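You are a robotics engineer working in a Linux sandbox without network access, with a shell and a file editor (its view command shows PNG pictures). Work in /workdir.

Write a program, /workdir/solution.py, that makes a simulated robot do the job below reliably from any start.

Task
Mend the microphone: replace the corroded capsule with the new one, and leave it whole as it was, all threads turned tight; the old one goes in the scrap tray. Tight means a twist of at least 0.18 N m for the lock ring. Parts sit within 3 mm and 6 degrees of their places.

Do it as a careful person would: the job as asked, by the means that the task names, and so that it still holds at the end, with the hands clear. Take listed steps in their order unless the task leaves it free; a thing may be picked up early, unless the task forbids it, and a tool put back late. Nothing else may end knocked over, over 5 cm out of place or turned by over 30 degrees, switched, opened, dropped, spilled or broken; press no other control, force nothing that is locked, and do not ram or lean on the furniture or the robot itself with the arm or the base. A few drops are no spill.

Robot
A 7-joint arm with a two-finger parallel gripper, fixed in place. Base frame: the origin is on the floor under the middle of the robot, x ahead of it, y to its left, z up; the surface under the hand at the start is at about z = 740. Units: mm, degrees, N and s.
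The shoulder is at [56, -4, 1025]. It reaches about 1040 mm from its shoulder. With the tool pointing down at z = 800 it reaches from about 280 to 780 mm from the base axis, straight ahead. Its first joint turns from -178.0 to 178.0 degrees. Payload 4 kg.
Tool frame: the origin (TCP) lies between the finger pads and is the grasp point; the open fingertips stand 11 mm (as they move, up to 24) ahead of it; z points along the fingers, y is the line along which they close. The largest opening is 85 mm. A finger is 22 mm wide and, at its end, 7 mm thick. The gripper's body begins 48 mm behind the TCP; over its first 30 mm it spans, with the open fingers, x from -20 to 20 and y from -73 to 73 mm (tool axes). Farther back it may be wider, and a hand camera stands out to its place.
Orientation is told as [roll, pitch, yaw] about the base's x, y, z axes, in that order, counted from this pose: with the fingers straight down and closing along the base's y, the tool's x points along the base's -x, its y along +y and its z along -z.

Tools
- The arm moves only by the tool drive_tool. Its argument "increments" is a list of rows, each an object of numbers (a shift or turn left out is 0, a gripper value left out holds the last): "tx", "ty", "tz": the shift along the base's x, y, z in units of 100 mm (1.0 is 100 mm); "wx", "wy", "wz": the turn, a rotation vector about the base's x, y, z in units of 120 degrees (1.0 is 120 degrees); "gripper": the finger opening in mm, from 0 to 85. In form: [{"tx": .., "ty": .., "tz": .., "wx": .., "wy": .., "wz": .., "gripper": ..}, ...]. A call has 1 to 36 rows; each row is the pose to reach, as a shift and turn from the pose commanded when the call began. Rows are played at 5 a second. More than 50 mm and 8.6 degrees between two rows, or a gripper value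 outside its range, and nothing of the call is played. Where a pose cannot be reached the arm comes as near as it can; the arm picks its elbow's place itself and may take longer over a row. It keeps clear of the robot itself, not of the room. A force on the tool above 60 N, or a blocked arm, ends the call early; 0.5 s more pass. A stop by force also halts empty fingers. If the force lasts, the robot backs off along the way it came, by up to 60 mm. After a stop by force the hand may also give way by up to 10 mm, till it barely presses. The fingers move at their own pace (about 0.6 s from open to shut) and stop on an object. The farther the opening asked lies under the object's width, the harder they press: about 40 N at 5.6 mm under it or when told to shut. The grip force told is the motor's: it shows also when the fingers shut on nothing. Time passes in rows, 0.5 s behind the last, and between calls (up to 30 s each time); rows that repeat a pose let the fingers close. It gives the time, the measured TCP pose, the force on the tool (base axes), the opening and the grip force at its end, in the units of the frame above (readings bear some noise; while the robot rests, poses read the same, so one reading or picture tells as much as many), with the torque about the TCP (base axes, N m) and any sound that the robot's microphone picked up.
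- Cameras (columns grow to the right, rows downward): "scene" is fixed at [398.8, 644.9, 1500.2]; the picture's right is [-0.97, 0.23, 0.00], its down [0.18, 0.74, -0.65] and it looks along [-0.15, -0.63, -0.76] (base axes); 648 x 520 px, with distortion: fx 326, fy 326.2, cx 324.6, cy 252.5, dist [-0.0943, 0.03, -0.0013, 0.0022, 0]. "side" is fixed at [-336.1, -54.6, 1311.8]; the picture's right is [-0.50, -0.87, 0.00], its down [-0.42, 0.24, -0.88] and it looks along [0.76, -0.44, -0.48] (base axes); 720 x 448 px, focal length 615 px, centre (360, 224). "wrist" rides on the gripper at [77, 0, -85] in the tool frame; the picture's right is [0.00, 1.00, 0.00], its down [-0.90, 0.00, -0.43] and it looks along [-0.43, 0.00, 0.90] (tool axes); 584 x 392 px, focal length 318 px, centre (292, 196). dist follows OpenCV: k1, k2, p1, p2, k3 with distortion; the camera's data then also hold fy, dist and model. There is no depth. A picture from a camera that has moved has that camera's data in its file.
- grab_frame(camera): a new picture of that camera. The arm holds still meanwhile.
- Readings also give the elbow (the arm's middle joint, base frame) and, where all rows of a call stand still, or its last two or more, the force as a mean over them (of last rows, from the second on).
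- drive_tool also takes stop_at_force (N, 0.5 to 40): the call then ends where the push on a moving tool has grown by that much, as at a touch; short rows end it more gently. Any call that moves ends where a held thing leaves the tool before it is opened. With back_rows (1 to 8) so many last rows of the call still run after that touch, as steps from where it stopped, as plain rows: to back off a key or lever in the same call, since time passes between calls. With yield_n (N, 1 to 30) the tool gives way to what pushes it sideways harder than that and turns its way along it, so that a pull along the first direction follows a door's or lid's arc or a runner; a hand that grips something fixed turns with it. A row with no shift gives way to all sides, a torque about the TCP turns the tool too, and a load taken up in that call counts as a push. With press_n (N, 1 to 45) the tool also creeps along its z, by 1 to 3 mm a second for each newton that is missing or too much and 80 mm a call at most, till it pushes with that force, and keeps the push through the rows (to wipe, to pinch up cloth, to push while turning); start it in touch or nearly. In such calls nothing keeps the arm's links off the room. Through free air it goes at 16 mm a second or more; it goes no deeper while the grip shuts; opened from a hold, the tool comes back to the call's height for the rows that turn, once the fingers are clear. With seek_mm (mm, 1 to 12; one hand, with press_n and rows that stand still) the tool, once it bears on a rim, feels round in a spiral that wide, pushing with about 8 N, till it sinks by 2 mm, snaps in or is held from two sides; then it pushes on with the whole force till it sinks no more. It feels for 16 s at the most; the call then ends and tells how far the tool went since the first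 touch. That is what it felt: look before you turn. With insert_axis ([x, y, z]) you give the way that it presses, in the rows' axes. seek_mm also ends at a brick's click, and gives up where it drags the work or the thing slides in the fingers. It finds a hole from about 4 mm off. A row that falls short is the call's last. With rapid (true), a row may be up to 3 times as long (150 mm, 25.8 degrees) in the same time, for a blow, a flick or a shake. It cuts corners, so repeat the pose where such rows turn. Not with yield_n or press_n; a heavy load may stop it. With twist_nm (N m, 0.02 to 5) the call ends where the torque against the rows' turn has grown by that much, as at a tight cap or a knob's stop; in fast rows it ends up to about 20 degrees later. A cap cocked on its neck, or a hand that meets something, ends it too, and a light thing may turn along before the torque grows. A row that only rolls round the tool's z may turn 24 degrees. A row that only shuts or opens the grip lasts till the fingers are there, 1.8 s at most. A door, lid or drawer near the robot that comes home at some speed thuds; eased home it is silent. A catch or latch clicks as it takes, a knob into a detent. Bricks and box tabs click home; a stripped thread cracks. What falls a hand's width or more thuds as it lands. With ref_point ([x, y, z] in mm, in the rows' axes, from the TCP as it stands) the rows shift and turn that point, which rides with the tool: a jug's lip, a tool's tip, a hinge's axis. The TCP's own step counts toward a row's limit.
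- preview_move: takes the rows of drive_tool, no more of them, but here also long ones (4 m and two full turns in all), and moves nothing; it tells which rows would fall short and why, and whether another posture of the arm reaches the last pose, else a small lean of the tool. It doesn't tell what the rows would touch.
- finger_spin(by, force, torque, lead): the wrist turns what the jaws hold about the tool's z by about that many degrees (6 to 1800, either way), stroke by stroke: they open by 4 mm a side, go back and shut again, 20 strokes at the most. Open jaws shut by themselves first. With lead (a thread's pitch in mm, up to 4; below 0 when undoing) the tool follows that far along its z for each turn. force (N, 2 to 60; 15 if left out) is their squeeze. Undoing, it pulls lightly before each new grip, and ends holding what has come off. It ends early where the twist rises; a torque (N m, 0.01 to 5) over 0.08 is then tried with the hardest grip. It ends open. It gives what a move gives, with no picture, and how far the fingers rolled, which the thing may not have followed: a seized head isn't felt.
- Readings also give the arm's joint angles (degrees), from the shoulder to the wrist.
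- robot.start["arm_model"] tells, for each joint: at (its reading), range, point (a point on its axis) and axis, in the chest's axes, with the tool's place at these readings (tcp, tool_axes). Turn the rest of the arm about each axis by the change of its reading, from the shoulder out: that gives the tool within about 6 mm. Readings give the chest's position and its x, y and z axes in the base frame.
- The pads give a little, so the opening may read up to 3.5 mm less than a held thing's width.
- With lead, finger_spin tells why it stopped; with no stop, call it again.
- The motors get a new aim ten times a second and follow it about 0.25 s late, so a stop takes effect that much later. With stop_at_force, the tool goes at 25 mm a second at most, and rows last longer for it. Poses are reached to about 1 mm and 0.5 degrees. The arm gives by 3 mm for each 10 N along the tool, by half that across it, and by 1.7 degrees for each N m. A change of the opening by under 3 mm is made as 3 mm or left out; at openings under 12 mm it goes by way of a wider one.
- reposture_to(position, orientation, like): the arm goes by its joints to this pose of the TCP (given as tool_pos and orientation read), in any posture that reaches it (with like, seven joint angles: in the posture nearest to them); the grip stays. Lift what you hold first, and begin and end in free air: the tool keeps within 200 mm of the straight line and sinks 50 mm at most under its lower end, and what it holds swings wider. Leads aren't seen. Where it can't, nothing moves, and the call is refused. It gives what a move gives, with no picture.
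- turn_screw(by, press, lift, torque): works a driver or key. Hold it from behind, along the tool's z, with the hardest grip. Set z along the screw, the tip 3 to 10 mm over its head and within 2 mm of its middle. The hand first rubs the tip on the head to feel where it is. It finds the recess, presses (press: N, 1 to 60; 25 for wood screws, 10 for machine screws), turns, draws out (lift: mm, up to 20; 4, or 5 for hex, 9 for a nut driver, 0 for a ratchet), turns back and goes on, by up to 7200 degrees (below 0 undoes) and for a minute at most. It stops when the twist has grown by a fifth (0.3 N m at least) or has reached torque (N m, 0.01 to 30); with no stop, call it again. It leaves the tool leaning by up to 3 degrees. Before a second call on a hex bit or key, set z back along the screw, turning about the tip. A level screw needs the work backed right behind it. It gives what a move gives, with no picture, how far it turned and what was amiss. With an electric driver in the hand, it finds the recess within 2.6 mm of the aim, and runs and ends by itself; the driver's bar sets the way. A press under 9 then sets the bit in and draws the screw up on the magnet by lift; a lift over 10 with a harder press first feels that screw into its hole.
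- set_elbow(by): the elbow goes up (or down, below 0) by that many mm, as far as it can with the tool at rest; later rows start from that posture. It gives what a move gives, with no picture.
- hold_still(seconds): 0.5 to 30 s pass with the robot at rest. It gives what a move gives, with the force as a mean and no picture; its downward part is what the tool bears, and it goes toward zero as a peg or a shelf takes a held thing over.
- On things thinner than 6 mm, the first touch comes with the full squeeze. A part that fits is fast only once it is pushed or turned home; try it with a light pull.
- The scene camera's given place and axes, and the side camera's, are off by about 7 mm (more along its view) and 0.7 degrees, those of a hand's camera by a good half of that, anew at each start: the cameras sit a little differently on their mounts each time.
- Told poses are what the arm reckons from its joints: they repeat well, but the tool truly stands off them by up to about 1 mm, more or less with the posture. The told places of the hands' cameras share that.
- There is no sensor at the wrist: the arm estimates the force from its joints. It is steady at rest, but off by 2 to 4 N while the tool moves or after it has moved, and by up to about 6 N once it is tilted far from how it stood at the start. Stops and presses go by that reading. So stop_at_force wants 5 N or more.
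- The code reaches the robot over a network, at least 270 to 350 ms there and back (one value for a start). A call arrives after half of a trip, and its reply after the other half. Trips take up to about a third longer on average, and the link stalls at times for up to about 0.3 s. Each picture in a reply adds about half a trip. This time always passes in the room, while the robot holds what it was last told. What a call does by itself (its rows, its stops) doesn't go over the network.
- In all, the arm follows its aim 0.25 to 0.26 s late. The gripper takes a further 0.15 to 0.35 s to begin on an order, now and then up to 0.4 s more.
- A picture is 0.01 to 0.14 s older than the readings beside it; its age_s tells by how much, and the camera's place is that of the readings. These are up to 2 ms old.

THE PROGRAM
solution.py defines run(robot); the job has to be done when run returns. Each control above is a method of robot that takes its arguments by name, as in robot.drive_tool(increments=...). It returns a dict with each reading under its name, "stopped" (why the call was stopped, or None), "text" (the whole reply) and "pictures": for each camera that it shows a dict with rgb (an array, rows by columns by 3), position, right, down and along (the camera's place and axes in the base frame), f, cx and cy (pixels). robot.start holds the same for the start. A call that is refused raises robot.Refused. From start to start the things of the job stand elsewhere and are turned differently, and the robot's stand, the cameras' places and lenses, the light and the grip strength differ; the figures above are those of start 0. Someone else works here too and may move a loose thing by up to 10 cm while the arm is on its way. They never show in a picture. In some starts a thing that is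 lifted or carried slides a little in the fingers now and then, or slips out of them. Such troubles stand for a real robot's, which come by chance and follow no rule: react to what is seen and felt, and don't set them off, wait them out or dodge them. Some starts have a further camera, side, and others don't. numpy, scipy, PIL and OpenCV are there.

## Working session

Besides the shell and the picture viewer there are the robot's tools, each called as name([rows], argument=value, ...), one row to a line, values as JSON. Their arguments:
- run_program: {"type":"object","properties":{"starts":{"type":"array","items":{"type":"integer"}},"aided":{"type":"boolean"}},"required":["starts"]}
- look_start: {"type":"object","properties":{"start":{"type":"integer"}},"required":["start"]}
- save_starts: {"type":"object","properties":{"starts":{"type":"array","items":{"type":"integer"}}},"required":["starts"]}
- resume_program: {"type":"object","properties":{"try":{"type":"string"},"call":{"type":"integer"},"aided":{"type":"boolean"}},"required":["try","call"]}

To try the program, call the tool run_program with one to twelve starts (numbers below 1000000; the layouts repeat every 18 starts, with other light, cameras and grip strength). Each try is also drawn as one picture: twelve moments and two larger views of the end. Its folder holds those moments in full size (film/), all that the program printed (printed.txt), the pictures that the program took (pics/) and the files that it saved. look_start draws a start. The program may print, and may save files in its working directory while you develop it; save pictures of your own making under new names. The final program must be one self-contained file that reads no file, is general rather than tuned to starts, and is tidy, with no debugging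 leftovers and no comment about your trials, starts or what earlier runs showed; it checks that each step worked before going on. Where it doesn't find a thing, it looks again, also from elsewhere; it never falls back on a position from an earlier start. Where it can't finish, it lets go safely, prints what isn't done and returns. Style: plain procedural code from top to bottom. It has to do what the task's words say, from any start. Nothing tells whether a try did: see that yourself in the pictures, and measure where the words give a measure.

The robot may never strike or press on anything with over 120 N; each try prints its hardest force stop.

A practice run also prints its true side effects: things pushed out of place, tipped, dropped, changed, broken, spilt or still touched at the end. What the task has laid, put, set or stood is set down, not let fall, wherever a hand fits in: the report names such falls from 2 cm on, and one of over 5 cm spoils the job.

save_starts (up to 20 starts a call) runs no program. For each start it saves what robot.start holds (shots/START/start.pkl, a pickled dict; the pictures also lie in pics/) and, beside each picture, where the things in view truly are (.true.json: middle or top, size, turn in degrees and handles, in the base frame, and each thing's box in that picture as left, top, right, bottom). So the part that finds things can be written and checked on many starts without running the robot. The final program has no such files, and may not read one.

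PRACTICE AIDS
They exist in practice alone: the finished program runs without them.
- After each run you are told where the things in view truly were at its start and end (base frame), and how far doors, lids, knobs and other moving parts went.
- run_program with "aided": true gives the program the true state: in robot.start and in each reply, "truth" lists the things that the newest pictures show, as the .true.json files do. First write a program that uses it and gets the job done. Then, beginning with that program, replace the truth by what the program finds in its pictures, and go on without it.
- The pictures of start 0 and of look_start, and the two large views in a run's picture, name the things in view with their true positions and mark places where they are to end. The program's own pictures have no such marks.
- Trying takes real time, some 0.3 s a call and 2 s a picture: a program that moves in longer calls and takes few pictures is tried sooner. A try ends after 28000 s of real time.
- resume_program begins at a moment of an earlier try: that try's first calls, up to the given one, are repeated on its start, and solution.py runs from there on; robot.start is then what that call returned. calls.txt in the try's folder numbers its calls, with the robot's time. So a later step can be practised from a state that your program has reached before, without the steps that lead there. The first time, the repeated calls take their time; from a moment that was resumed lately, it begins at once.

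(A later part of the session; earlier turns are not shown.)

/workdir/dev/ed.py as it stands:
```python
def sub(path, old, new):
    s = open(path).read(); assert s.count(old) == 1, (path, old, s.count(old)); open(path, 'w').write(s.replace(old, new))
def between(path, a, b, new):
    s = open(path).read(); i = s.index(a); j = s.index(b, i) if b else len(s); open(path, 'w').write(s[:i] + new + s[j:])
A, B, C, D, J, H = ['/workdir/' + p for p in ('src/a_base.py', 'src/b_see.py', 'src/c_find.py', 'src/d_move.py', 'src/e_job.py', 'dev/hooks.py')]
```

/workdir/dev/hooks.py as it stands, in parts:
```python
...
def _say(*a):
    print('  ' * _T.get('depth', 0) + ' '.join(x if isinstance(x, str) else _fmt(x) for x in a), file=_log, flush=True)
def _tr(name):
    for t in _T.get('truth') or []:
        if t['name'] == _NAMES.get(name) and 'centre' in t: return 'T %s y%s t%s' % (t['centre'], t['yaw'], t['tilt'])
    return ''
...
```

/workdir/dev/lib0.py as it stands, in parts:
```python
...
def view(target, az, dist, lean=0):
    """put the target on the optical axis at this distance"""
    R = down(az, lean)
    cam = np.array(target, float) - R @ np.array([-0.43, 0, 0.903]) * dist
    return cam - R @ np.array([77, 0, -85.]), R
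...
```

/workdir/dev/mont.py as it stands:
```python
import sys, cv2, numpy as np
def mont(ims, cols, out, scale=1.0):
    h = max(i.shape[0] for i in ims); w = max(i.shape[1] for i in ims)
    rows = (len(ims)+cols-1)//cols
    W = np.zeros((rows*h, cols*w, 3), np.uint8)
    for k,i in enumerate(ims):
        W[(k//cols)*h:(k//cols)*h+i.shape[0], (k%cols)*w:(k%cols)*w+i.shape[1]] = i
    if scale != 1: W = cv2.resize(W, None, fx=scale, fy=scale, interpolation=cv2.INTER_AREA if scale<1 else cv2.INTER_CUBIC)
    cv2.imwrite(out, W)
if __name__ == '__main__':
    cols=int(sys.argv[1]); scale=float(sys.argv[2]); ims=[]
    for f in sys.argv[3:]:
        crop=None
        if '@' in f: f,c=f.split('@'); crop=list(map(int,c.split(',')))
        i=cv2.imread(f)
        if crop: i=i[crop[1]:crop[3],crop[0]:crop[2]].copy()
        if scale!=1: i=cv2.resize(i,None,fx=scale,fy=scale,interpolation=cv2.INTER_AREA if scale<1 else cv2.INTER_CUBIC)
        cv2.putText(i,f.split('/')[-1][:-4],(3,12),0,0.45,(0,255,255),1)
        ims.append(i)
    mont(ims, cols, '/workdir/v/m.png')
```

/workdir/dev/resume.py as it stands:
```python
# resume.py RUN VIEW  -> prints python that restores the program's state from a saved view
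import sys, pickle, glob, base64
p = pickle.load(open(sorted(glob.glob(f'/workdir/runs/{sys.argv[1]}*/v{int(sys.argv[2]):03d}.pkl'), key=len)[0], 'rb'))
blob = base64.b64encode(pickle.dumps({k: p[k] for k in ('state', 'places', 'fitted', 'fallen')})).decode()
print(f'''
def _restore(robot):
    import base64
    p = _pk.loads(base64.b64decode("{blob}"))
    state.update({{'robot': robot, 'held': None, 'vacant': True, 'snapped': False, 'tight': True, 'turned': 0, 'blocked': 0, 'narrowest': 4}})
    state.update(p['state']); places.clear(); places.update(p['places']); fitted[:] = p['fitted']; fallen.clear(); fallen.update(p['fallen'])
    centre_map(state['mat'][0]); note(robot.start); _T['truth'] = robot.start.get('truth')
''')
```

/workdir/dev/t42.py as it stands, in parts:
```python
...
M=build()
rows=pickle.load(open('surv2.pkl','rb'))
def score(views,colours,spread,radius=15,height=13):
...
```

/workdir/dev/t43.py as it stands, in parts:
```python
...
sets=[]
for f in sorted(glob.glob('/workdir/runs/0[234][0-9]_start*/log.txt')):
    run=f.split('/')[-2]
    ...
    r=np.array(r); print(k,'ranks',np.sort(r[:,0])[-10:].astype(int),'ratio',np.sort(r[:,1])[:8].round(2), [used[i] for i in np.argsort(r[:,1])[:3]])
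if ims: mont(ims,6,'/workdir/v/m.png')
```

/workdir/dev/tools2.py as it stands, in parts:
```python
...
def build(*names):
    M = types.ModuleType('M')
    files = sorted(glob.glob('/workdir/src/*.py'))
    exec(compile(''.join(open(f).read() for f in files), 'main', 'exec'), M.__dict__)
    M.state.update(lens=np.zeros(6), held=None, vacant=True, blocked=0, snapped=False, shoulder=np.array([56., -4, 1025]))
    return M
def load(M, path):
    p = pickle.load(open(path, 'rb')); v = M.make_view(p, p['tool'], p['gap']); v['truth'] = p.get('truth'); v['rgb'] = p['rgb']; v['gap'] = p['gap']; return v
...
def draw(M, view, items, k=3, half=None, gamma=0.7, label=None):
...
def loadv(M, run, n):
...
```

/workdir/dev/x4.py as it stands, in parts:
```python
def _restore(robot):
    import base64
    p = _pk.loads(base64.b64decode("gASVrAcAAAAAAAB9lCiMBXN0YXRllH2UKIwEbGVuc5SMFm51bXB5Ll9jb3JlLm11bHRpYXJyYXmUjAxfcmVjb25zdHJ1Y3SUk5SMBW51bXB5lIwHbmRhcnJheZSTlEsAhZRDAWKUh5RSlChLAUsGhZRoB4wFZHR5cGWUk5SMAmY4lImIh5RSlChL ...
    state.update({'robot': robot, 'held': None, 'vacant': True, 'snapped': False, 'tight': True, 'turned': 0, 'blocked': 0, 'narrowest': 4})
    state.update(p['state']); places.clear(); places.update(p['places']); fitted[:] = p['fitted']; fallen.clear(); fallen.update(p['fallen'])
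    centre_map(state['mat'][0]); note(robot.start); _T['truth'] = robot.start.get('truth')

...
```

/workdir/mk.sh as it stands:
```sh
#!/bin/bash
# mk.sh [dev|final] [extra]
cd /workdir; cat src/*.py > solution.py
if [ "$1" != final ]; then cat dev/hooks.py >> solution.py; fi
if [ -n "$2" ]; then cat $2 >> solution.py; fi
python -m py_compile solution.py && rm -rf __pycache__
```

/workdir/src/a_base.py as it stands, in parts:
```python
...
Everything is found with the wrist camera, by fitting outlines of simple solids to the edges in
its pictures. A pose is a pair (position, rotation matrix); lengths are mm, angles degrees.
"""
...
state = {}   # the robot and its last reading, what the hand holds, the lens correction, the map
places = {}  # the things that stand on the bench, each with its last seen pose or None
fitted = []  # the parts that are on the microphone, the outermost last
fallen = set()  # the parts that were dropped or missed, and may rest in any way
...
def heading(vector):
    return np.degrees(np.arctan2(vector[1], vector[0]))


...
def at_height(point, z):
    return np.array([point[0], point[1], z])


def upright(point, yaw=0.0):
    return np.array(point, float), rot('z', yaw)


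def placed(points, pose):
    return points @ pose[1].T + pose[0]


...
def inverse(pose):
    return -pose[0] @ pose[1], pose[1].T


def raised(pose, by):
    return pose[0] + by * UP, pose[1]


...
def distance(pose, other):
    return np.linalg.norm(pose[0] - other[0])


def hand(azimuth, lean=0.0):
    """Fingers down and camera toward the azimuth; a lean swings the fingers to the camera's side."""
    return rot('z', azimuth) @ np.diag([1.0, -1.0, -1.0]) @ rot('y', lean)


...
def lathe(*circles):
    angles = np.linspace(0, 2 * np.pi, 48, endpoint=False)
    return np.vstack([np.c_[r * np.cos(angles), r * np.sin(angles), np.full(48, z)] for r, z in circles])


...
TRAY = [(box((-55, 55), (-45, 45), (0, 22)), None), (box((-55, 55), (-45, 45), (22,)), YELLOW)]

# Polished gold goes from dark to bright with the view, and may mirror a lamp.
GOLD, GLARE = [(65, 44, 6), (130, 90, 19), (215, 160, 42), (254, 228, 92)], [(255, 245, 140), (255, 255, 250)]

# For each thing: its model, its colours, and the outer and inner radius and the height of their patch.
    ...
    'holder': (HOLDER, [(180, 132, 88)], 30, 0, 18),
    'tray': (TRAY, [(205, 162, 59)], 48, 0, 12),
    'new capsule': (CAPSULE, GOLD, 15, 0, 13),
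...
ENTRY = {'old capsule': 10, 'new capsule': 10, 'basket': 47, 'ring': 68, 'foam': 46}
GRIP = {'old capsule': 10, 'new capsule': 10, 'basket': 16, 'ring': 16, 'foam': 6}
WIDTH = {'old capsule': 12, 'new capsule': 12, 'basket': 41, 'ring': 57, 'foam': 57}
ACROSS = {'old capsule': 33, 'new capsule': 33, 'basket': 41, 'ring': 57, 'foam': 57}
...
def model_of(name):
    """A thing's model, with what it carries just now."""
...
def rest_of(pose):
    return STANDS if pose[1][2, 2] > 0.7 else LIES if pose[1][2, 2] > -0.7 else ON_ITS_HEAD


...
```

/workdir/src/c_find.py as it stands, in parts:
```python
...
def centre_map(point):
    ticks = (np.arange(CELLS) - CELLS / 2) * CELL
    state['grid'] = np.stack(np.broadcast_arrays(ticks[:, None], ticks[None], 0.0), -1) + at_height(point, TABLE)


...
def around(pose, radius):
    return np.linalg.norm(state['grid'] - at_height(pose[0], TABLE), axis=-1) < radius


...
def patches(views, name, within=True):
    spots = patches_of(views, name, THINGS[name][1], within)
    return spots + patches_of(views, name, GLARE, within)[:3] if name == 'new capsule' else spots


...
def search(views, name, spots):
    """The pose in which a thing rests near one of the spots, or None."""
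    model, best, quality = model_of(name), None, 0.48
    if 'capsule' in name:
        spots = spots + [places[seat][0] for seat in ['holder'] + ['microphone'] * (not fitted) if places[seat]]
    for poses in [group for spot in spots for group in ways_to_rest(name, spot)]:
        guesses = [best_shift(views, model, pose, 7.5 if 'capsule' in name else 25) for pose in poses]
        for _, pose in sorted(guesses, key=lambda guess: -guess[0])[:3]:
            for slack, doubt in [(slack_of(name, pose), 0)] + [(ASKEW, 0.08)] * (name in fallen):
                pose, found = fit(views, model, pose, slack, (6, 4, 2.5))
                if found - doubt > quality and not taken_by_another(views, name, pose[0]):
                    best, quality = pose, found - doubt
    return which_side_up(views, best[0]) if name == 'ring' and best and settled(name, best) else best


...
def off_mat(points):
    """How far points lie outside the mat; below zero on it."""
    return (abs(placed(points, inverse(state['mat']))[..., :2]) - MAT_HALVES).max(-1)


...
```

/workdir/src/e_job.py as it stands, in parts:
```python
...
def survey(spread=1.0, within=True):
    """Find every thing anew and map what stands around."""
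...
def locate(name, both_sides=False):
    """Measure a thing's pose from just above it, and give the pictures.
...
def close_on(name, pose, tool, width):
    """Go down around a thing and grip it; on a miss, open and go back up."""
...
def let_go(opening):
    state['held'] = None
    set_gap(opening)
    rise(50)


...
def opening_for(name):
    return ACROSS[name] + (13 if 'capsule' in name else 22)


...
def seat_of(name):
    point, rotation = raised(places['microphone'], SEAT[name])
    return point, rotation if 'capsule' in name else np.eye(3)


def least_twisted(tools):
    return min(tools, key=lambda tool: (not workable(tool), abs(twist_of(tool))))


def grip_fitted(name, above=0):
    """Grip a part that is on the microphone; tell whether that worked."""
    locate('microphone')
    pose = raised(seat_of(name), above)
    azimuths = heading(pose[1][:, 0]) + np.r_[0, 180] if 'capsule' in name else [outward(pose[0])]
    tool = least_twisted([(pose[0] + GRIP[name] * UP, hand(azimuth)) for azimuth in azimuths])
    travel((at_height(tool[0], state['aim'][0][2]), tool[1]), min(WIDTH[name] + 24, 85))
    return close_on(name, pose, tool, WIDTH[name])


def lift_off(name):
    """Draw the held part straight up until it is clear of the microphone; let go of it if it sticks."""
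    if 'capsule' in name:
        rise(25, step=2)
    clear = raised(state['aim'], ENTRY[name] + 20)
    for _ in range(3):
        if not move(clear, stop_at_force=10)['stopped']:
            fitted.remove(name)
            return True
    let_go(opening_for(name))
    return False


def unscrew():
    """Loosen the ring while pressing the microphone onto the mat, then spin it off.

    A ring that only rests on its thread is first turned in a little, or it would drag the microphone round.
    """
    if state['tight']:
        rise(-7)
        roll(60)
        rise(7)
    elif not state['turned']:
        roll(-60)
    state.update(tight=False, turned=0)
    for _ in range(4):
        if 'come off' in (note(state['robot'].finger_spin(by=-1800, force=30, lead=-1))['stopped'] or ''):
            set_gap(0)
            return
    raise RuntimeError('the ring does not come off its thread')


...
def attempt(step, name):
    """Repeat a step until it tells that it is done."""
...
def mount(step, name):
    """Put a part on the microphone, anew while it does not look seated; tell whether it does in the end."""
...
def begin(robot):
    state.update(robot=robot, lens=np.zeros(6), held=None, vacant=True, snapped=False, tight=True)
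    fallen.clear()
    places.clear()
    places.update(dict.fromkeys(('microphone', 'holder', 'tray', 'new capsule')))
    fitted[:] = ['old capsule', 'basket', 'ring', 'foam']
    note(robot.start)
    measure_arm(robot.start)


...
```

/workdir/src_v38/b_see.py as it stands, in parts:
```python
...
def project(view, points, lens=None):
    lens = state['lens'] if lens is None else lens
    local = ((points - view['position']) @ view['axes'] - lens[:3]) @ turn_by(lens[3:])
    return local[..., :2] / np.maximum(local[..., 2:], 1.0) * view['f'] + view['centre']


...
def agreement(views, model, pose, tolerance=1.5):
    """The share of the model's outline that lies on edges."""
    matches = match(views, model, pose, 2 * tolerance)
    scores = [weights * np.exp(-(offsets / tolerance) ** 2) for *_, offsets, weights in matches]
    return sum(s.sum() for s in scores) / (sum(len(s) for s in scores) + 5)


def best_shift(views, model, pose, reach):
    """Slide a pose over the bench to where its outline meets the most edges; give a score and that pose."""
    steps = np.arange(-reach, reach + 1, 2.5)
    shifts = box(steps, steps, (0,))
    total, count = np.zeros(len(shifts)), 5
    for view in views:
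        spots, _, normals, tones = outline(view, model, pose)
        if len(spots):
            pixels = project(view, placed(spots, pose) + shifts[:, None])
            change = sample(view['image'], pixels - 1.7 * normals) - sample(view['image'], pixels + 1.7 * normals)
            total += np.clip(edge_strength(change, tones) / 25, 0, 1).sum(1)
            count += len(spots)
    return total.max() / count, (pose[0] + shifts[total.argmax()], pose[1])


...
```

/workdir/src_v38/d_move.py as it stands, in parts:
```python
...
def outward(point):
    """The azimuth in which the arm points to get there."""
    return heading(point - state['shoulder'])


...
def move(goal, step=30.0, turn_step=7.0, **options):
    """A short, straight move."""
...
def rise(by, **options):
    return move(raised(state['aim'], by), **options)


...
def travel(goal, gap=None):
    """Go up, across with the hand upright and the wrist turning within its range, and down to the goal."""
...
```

```bash
cd /workdir/dev && cp ../src_v38/c_find.py ../src/c_find.py && cat > p92.py <<'EOF'
from ed import *
sub(A, """# Polished gold goes from dark to bright with the view, and may mirror a lamp.
GOLD, GLARE = [(65, 44, 6), (130, 90, 19), (215, 160, 42), (254, 228, 92)], [(255, 245, 140), (255, 255, 250)]
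""", """# Polished gold goes from dark to glaring with the point of view.
GOLD = [(65, 44, 6), (130, 90, 19), (215, 160, 42), (255, 240, 120)]
""")
between(J, "def grip_fitted(name, above=0):", "def unscrew():", '''def grip_fitted(name, above=0):
    """Grip a part that is on the microphone; tell whether that worked.

    A capsule is taken by its faces. One that would not come out is taken with the fingers swung outward,
    by its rim if need be: the shoulder then bears less of the arm and can pull harder.
    """
    locate('microphone')
    pose, keyed = raised(seat_of(name), above), 'capsule' in name
    step, lean = (90, 30) if keyed and name == state['stuck'] else (180, 0)
    azimuths = heading(pose[1][:, 0]) + np.arange(0, 360, step) if keyed else [outward(pose[0])]
    rotations = [hand(azimuth, lean) for azimuth in azimuths]
    tool = least_twisted([(pose[0] - GRIP[name] * rotation[:, 2], rotation) for rotation in rotations])
    width = WIDTH[name] if abs(tool[1][:, 1] @ pose[1][:, 1]) > 0.7 else ACROSS[name]
    travel((at_height(tool[0], state['aim'][0][2]), tool[1]), min(width + 24, 85))
    return close_on(name, pose, tool, width)


def unplug():
    """Pull the held capsule out of its socket, or slacken again if it stays; tell whether it came."""
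    low = state['aim']
    rise(20, step=2)
    if state['aim'][0][2] > low[0][2] + 10:
        return True
    rise(-20)
    return False


def lift_off(name):
    """Draw the held part straight up until it is clear of the microphone; let go of it if it sticks."""
    if 'capsule' not in name or unplug():
        clear = raised(state['aim'], ENTRY[name] + 25)
        for _ in range(3):
            if not move(clear, stop_at_force=10)['stopped']:
                fitted.remove(name)
                return True
    state['stuck'] = name
    let_go(opening_for(name))
    return False


''')
sub(J, "held=None, vacant=True, snapped=False, tight=True)", "held=None, stuck=None, vacant=True, snapped=False, tight=True)")
EOF
python p92.py; cd ..; diff src_v38/e_job.py src/e_job.py; sed -i "s/'held': None, /'held': None, 'stuck': None, /" dev/resume.py; awk 'length>120' src/*.py
```

```text
44a45
>             state['vacant'] = placed(state['grid'], inverse(state['mat']))[..., 0] < MAT_HALVES[0] + 30
235,236c236
<     across = [(0, shift, ACROSS[name]) for shift in box((0, -12, 12) if name != 'ring' else (0,), (0,), (0, 10))]
<     for turn, shift, width in STEEP_GRIPS if 'capsule' in name else across:
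---
>     for turn, shift, width in STEEP_GRIPS[name]:
372c372,376
<     """Grip a part that is on the microphone; tell whether that worked."""
---
>     """Grip a part that is on the microphone; tell whether that worked.
> 
>     A capsule is taken by its faces. One that would not come out is taken with the fingers swung outward,
>     by its rim if need be: the shoulder then bears less of the arm and can pull harder.
>     """
374,378c378,395
<     pose = raised(seat_of(name), above)
<     azimuths = heading(pose[1][:, 0]) + np.r_[0, 180] if 'capsule' in name else [outward(pose[0])]
<     tool = least_twisted([(pose[0] + GRIP[name] * UP, hand(azimuth)) for azimuth in azimuths])
<     travel((at_height(tool[0], state['aim'][0][2]), tool[1]), min(WIDTH[name] + 24, 85))
<     return close_on(name, pose, tool, WIDTH[name])
---
>     pose, keyed = raised(seat_of(name), above), 'capsule' in name
>     step, lean = (90, 30) if keyed and name == state['stuck'] else (180, 0)
>     azimuths = heading(pose[1][:, 0]) + np.arange(0, 360, step) if keyed else [outward(pose[0])]
>     rotations = [hand(azimuth, lean) for azimuth in azimuths]
>     tool = least_twisted([(pose[0] - GRIP[name] * rotation[:, 2], rotation) for rotation in rotations])
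>     width = WIDTH[name] if abs(tool[1][:, 1] @ pose[1][:, 1]) > 0.7 else ACROSS[name]
>     travel((at_height(tool[0], state['aim'][0][2]), tool[1]), min(width + 24, 85))
>     return close_on(name, pose, tool, width)
> 
> 
> def unplug():
>     """Pull the held capsule out of its socket, or slacken again if it stays; tell whether it came."""
>     low = state['aim']
>     rise(20, step=2)
>     if state['aim'][0][2] > low[0][2] + 10:
>         return True
>     rise(-20)
>     return False
383,389c400,406
<     if 'capsule' in name:
<         rise(25, step=2)
<     clear = raised(state['aim'], ENTRY[name] + 20)
<     for _ in range(3):
<         if not move(clear, stop_at_force=10)['stopped']:
<             fitted.remove(name)
<             return True
---
>     if 'capsule' not in name or unplug():
>         clear = raised(state['aim'], ENTRY[name] + 25)
>         for _ in range(3):
>             if not move(clear, stop_at_force=10)['stopped']:
>                 fitted.remove(name)
>                 return True
>     state['stuck'] = name
617c634
<     state.update(robot=robot, lens=np.zeros(6), held=None, vacant=True, snapped=False, tight=True)
---
>     state.update(robot=robot, lens=np.zeros(6), held=None, stuck=None, vacant=True, snapped=False, tight=True)
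637c654
<         state['vacant'] = ~ndimage.binary_erosion(state['clutter'] > 0, disc(4))
---
>         state['vacant'] &= ~ndimage.binary_erosion(state['clutter'] > 0, disc(4))
```

```bash
cd /workdir/dev && cat > p93.py <<'EOF'
from ed import *
sub(J, "ENTRY[name] + 25)", "ENTRY[name] + 20)")
sub(J, """    low = state['aim']
    rise(20, step=2)
    if state['aim'][0][2] > low[0][2] + 10:
        return True
""", """    low = state['aim'][0][2]
    reading = rise(20, step=2)
    if reading['tool_pos'][2] > low + 10 and reading['ft_force'][2] > -10:
        return True
""")
EOF
python p93.py; cd ..; python dev/resume.py 041_start74 28 > dev/x4.py && cat >> dev/x4.py <<'EOF'
_unplug = unplug
def unplug():
    r = _unplug(); _say('unplug', r, _tr('old capsule'), _tr('microphone')); return r
def _run(robot):
    _restore(robot); state['stuck'] = None; survey()
    attempt(scrap, 'old capsule')
    print(mount(plug_in, 'new capsule'))
EOF
./mk.sh dev dev/x4.py
```

```text
(no output)
```

resume_program(try="041_start74", call=125, aided=true)

```text
start 74: the program ran to its end; ended at 549 s after 60 calls; force stops 0; side effects: none; picture: runs/043_start74/film.png
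truly, at the start (base frame, mm): studio microphone middle [107.0, -651.0, 783.0], turned 163.0 degrees; foam windshield middle [107.0, -651.0, 862.0], turned 163.0 degrees; capsule middle [164.0, -522.0, 750.0], turned -143.0 degrees; lock ring middle [107.0, -651.0, 820.0], turned 163.0 degrees; scrap tray top [275.0, -635.0, 744.0], turned 0.0 degrees; master tape middle [-190.0, -415.0, 748.0], turned -177.0 degrees; safety tape middle [-190.0, -507.0, 748.0], turned 176.0 degrees; mailer left inner wall middle [-312.0, -474.0, 741.0], turned to 0.0 degrees (shut 90.0, open 0.0); mailer left wall top middle [-349.0, -474.0, 741.0], turned to 0.0 degrees (shut 90.0, open 0.0); mailer left front ear middle [-401.0, -386.0, 741.0], turned to -0.0 degrees (shut 90.0, open 0.0)
truly, at the end (base frame, mm): studio microphone middle [107.0, -645.0, 783.0], turned 162.0 degrees; mesh basket middle [265.0, -517.0, 770.0], turned -137.0 degrees; foam windshield middle [165.0, -537.0, 768.0], turned 173.0 degrees; capsule middle [107.0, -645.0, 841.0], turned -18.0 degrees; lock ring middle [24.0, -537.0, 748.0], turned 150.0 degrees; corroded capsule middle [256.0, -635.0, 754.0], turned 92.0 degrees; scrap tray top [275.0, -636.0, 744.0], turned 0.0 degrees; leaflet middle [120.0, -841.0, 873.0], turned 180.0 degrees; capsule holder middle [-30.0, -625.0, 749.0], turned 180.0 degrees; scrap tray middle [275.0, -636.0, 751.0], turned -180.0 degrees; screening can middle [360.0, -660.0, 769.0], turned -180.0 degrees; label middle [-175.0, -686.0, 815.0], turned 180.0 degrees; pointer knob middle [360.0, -590.0, 748.0], turned -180.0 degrees; fuse cap middle [360.0, -525.0, 753.0], turned 180.0 degrees; label feeder middle [-175.0, -726.0, 777.0], turned 180.0 degrees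; drive middle [-190.0, -597.0, 748.0], turned -178.0 degrees
truly, parts that move: mailer left inner wall turns from 90 (shut) to 0 (open) degrees: 0 at the start, 0 to 0 on the way, 0 at the end; mailer left wall top turns from 90 (shut) to 0 (open) degrees: 0 at the start, 0 to 0 on the way, 0 at the end; mailer left front ear turns from 90 (shut) to 0 (open) degrees: -0 at the start, -0 to -0 on the way, -0 at the end; mailer left outer wall turns from 90 (shut) to 0 (open) degrees: -0 at the start, -0 to -0 on the way, -0 at the end; mailer left back ear turns from 90 (shut) to 0 (open) degrees: 0 at the start, 0 to 0 on the way, 0 at the end
True
calls 60 pics 14 sim 547.9 real 89
```

```bash
cd /workdir && grep -v " fit (" runs/043_start74/log.txt | cut -c1-230 | head -48
```

```text
> survey #0 t412
> scrap old capsule #6 t423
  > locate microphone #6 t423
  < locate (v4) <[ 107. -650.  740.] yaw 162.3 tilt 0.0> T [107.0, -651.0, 783.0] y164.0 t0
    < descend 0.10
  < close_on True hold <[ 0.1  0.  10. ] yaw -180.0 tilt 0.0> world <[ 106.7 -650.4  850.2] yaw 162.4 tilt 0.2> T [107.0, -651.0, 842.0] y-17.0 t1 gap 12.00 45.10
  > lift_off old capsule #12 t438
    !! MOVED microphone #13 [ 107. -651.  783.] -> T [107.0, -647.0, 783.0] y162.0 t0 tool <[ 106.8 -647.3  860.4] yaw -17.7 tilt 1.2>
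    #13 drive_tool {} t 440.90 [106.8, -647.3, 860.4] F [-0.1, -1.6, -14.2] Mz 0.08 gap 12.00 44.40 [] 
    unplug False T [107.0, -647.0, 842.0] y-18.0 t0 T [107.0, -647.0, 783.0] y162.0 t0
  < lift_off False
< scrap False
> scrap old capsule #16 t446
  > locate microphone #16 t446
  < locate (v5) <[ 107.4 -646.2  740. ] yaw 160.5 tilt 0.0> T [107.0, -647.0, 783.0] y162.0 t0
    < descend -0.96
  < close_on True hold <[ 0.1 -0.   9.8] yaw 90.0 tilt 30.0> world <[ 107.1 -646.2  849.8] yaw 160.4 tilt 0.1> T [107.0, -647.0, 842.0] y-18.0 t1 gap 32.80 45.30
  > lift_off old capsule #22 t459
    #23 drive_tool {} t 462.20 [109.0, -641.8, 878.6] F [-0.4, 0.0, -0.6] Mz 0.04 gap 32.80 44.10 ['heard: pop'] 
    unplug True T [107.0, -647.0, 862.0] y-18.0 t3 T [107.0, -645.0, 783.0] y162.0 t0
  < lift_off True
  > locate tray #24 t464
  < locate (v6) <[ 275.1 -634.5  740. ] yaw 179.9 tilt 0.0> T [275.0, -635.0, 751.0] y180.0 t0
    #30 drive_tool {'stop_at_force': 7} t 483.20 [284.0, -635.0, 783.5] F [-1.3, -1.2, 0.7] Mz 0.41 gap 32.80 44.80 [] stopped in row 7: the force on the tool changed by as much as was asked; the commanded pose now lies on the row
  < descend -0.70
  > in_tray #32 t486
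    > locate tray #32 t486
    < locate (v7) <[ 275.1 -635.3  740. ] yaw 179.9 tilt 0.0> T [275.0, -636.0, 751.0] y-180.0 t0
  < in_tray True T [256.0, -635.0, 754.0] y92.0 t100
< scrap True
> plug_in new capsule #35 t492
  > locate microphone True #35 t492
  < locate (v8, v9) <[ 107.1 -644.6  740. ] yaw 161.7 tilt 0.0> T [107.0, -645.0, 783.0] y162.0 t0
  > stand_up new capsule #40 t505
    > locate new capsule False #40 t505
    < locate (v10) <[ -30.4 -625.4  782. ] yaw -50.5 tilt 0.5> T [-31.0, -626.0, 773.0] y-50.0 t0
  < stand_up True
  < best_of (14.28, <[ -30.4 -625.4  792. ] yaw -50.5 tilt 0.0>)
    < descend -0.30
  < close_on True hold <[ 0.1  0.  10. ] yaw 0.0 tilt 0.5> world <[ -30.2 -624.6  782.2] yaw -50.6 tilt 0.5> T [-30.0, -625.0, 773.0] y-51.0 t0 gap 12.00 45.00
  > hover new capsule #47 t521
  < hover <[ 107.  -644.4  860. ] yaw -18.3 tilt 0.5>
  > press_home <[ 107.  -644.4  860. ] yaw -18.3 tilt 0.5> #49 t526
      #51 drive_tool {'stop_at_force': 7} t 530.20 [106.6, -644.6, 868.4] F [-0.2, -1.1, 0.5] Mz 0.15 gap 12.00 44.70 [] stopped in row 8: the force on the tool changed by as much as was asked; the commanded pose now lies on the r
    < descend -1.59
    #52 drive_tool {'insert_axis': [0, 0, -1], 'press_n': 22} t 533.10 [106.5, -644.7, 860.0] F [-0.7, 3.6, 19.2] Mz 0.13 gap 12.00 45.00 ['heard: snap'] 
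  < press_home True T [107.0, -645.0, 841.0] y-18.0 t1
< plug_in True
```

```bash
cd /workdir; cd dev && cat > t45.py <<'EOF'
from tools2 import *
import re
M=build()
rows=pickle.load(open('surv2.pkl','rb'))
out={k:[] for k in ('holder','tray','microphone','new capsule')}; mats=[]
for run,ns,sp,q,cols in rows:
    later=loadv(M,run,ns[-1]+1); truthp=dict(M.places); truthp['new capsule']=sp
    vs=[loadv(M,run,n) for n in ns]
    M.state['vacant']=M.placed(M.state['grid'],M.inverse(M.state['mat']))[...,0]<188+30
    mats.append(round(M.agreement(vs,M.MAT,M.state['mat']),2))
    for name in out:
        if not truthp[name]: print(run,name,'none'); continue
        spots=M.patches(vs,name,M.off_mat(M.state['grid'])<160)
        d=[np.hypot(*(s-truthp[name][0])[:2]) for s in spots]
        r=[k for k,x in enumerate(d) if x<(10 if 'caps' in name else 28)]
        p=M.search(vs,name,spots); qq=M.agreement(vs,M.model_of(name),p) if p else 0
        f=M.search(vs,name,[s for s,x in zip(spots,d) if x>60]); fq=M.agreement(vs,M.model_of(name),f) if f and M.distance(f,truthp[name])>15 else 0
        out[name].append((r[0] if r else 99, qq, fq, M.distance(p,truthp[name]) if p else 999, qq-fq))
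print('mat',np.sort(mats)[:6])
for k,r in out.items():
    r=np.array(r); print(k,'rank',np.sort(r[:,0])[-4:],'q',np.sort(r[:,1])[:4].round(2),'false',np.sort(r[:,2])[-4:].round(2),'err',np.sort(r[:,3])[-3:].round(1),'margin',np.sort(r[:,4])[:3].round(2))
EOF
python t45.py
```

```text
mat [0.46 0.49 0.52 0.54 0.56 0.57]
holder rank [0. 0. 0. 0.] q [0.7  0.76 0.82 0.82] false [0. 0. 0. 0.] err [0. 0. 0.] margin [0.7  0.76 0.82]
tray rank [ 0. 99. 99. 99.] q [0.61 0.64 0.65 0.65] false [0. 0. 0. 0.] err [0. 0. 0.] margin [0.61 0.64 0.65]
microphone rank [99. 99. 99. 99.] q [0.   0.79 0.83 0.84] false [0.   0.   0.   0.49] err [7.00e-01 8.00e-01 9.99e+02] margin [0.   0.46 0.79]
new capsule rank [0. 0. 0. 0.] q [0.55 0.6  0.6  0.62] false [0. 0. 0. 0.] err [0.3 0.4 0.4] margin [0.55 0.6  0.6 ]
```

```bash
cd /workdir/dev && cat > t46.py <<'EOF'
from tools2 import *
M=build()
rows=pickle.load(open('surv2.pkl','rb'))
out={k:[] for k in ('holder','tray','microphone')}; ims=[]
for run,ns,sp,q,cols in rows:
    later=loadv(M,run,ns[-1]+1); truthp=dict(M.places)
    vs=[loadv(M,run,n) for n in ns]
    M.state['vacant']=M.placed(M.state['grid'],M.inverse(M.state['mat']))[...,0]<188+30
    for name in out:
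        spots=M.patches(vs,name,M.off_mat(M.state['grid'])<160)
        d=min(np.hypot(*(s-truthp[name][0])[:2]) for s in spots); out[name].append((round(d),run[9:]))
        if name=='tray' and d>26:
            ims.append(draw(M,vs[1],[(M.TRAY,truthp[name])]+[([(M.lathe((3,12)),M.ANY)],M.upright(s)) for s in spots],k=2,half=130,gamma=1,label=run))
            u=M.project(vs[1],(truthp[name][0]+[0,0,5])[None])[0].astype(int); print(run,vs[1]['image'][u[1],u[0]].round())
for k,r in out.items(): print(k,sorted(r)[::-1][:10], np.median([x[0] for x in r]))
mont(ims,5,'/workdir/v/m.png')
EOF
python t46.py
```

```text
022_start17 [255. 236.  96.]
025_start14 [234. 211. 108.]
025_start21 [255. 255. 118.]
holder [(10, '21'), (8, '50'), (7, '57'), (7, '19'), (7, '17'), (7, '14'), (6, '54'), (6, '35'), (6, '2'), (6, '16')] 4.0
tray [(40, '21'), (31, '14'), (28, '17'), (14, '34'), (11, '61'), (11, '46'), (10, '53'), (9, '41'), (8, '66'), (8, '64')] 5.0
microphone [(44, '50'), (40, '29'), (36, '74'), (36, '15'), (35, '57'), (35, '49'), (35, '35'), (35, '2'), (34, '63'), (34, '56')] 29.0
```

View /workdir/v/m.png

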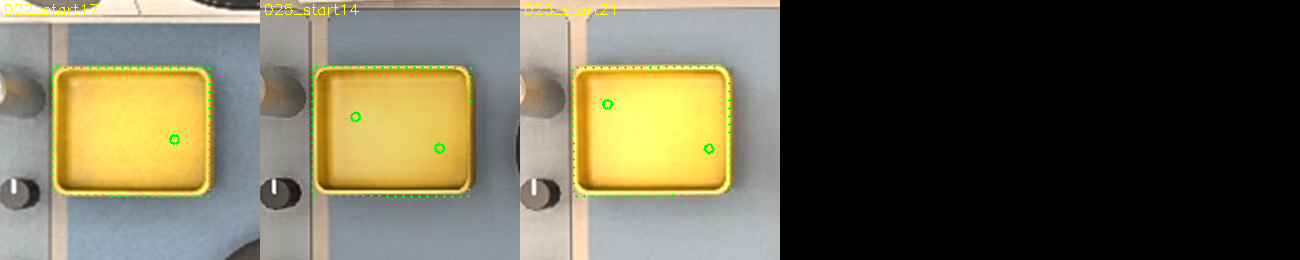

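```bash
cd /workdir/dev && cat > p94.py <<'EOF'
from ed import *
sub(A, "(TRAY, [(205, 162, 59)], 48, 0, 12)", "(TRAY, [(205, 162, 59), (255, 240, 110)], 48, 0, 12)")
sub(C, """    model, best, quality = model_of(name), None, 0.48
""", """    model, best, quality = model_of(name), None, 0.48
    reach = 7.5 if 'capsule' in name else 45 if name == 'microphone' else 25
""")
sub(C, "best_shift(views, model, pose, 7.5 if 'capsule' in name else 25)", "best_shift(views, model, pose, reach)")
EOF
python p94.py && python t45.py && sed -i 's/^mont(ims.*//' t46.py && python t46.py && cat > t47.py <<'EOF'
from tools2 import *
M=build()
rows=pickle.load(open('surv2.pkl','rb')); out=[]
for run,ns,sp,q,cols in rows:
    loadv(M,run,ns[-1]+1); T=M.places['microphone']
    v=loadv(M,run,1); M.state['vacant']=True; M.centre_map(v['position'])
    p=M.search([v],'microphone',M.patches([v],'microphone'))
    u=M.project(v,T[0][None])[0].round()
    out.append((round(M.distance(p,T)) if p else 999, round(M.agreement([v],M.model_of('microphone'),p),2) if p else 0, run[9:], u.tolist(), ns[0]))
print(sorted(out)[::-1][:10]); print(sorted(o[1] for o in out)[:10])
EOF
python t47.py
```

```text
mat [0.46 0.49 0.52 0.54 0.56 0.57]
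holder rank [0. 0. 0. 0.] q [0.7  0.76 0.82 0.82] false [0. 0. 0. 0.] err [0. 0. 0.] margin [0.7  0.76 0.82]
tray rank [0. 0. 0. 0.] q [0.61 0.64 0.65 0.65] false [0. 0. 0. 0.] err [0.  0.  0.1] margin [0.61 0.64 0.65]
microphone rank [99. 99. 99. 99.] q [0.79 0.83 0.84 0.87] false [0.   0.   0.   0.49] err [0.6 0.7 0.8] margin [0.46 0.79 0.83]
new capsule rank [0. 0. 0. 0.] q [0.55 0.6  0.6  0.62] false [0. 0. 0. 0.] err [0.3 0.4 0.4] margin [0.55 0.6  0.6 ]
holder [(10, '21'), (8, '50'), (7, '57'), (7, '19'), (7, '17'), (7, '14'), (6, '54'), (6, '35'), (6, '2'), (6, '16')] 4.0
tray [(9, '41'), (8, '63'), (8, '51'), (7, '58'), (7, '50'), (6, '9'), (6, '61'), (6, '5'), (6, '44'), (6, '36')] 4.0
microphone [(44, '50'), (40, '29'), (36, '74'), (36, '15'), (35, '57'), (35, '49'), (35, '35'), (35, '2'), (34, '63'), (34, '56')] 29.0
[(16, np.float64(0.83), '18', [107.0, 294.0], 10), (11, np.float64(0.85), '17', [560.0, 208.0], 10), (9, np.float64(0.9), '21', [508.0, 228.0], 10), (9, np.float64(0.89), '8', [365.0, 103.0], 10), (9, np.float64(0.85), '10', [144.0, 152.0], 10), (8, np.float64(0.8), '68', [523.0, 202.0], 10), (7, np.float64(0.95), '52', [279.0, 198.0], 11), (7, np.float64(0.91), '61', [86.0, 231.0], 10), (7, np.float64(0.91), '14', [71.0, 191.0], 10), (7, np.float64(0.89), '1', [155.0, 239.0], 10)]
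[np.float64(0.73), np.float64(0.74), np.float64(0.74), np.float64(0.74), np.float64(0.75), np.float64(0.75), np.float64(0.78), np.float64(0.79), np.float64(0.79), np.float64(0.8)]
```

```bash
cd /workdir/dev && cat > t48.py <<'EOF'
from tools2 import *
import re
M=build()
out={k:[] for k in ('foam','ring','basket')}; seen=set(); ims=[]
for f in sorted(glob.glob('/workdir/runs/0[234][0-9]_start*/log.txt')):
    run=f.split('/')[-2]
    if run[:3]<'023': continue
    for m in re.finditer(r'< locate \(v(\d+)\) <\[(.*?)\] yaw (.*?) tilt 0.0>', open(f).read()):
        n=int(m.group(1)); P=np.array([float(x) for x in m.group(2).split()])
        name={766:'foam',748:'ring',770:'basket'}.get(round(P[2]))
        if not name or (name,run[9:]) in seen: continue
        seen.add((name,run[9:]))
        v=loadv(M,run,n); M.state['vacant']=M.placed(M.state['grid'],M.inverse(M.state['mat']))[...,0]<188+30
        M.fallen.add(name)
        spots=M.patches([v],name,M.around((P,),150)); d=[np.hypot(*(s-P)[:2]) for s in spots]
        r=[k for k,x in enumerate(d) if x<25]
        p=M.search([v],name,spots[:]); err=M.distance(p,(P,)) if p else 999
        out[name].append((r[0] if r else 99, round(min(d)), round(err), M.rest_of(p) if p else -1, run, n))
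        if not r or err>3 or M.rest_of(p): ims.append(draw(M,v,[(M.model_of(name),p)],k=1,gamma=1,label=f'{run} {n} {name}'))
for k,r in out.items(): print(k,len(r),'rank',sorted(x[0] for x in r)[-5:],'d',sorted(x[1] for x in r)[-5:],[x for x in r if x[2]>3 or x[3]])
if ims: mont(ims[:12],3,'/workdir/v/m.png',0.8)
EOF
time python t48.py
```

```text
foam 45 rank [0, 0, 0, 0, 0] d [6, 6, 6, 7, 7] []
ring 44 rank [0, 0, 0, 0, 1] d [4, 5, 6, 8, 8] []
basket 48 rank [2, 2, 2, 3, 4] d [13, 13, 13, 15, 15] []
real	4m16.400s
user	4m16.035s
sys	0m0.412s
```

```bash
cd /workdir && ./mk.sh final && grep -c "truth\|open(\|pickle\|_say" solution.py; awk 'length>120' solution.py; md5sum solution.py; cp solution.py dev/final_044.py
```

```text
0
f1b50bef85df04937fc2126f27e3555d  solution.py
```

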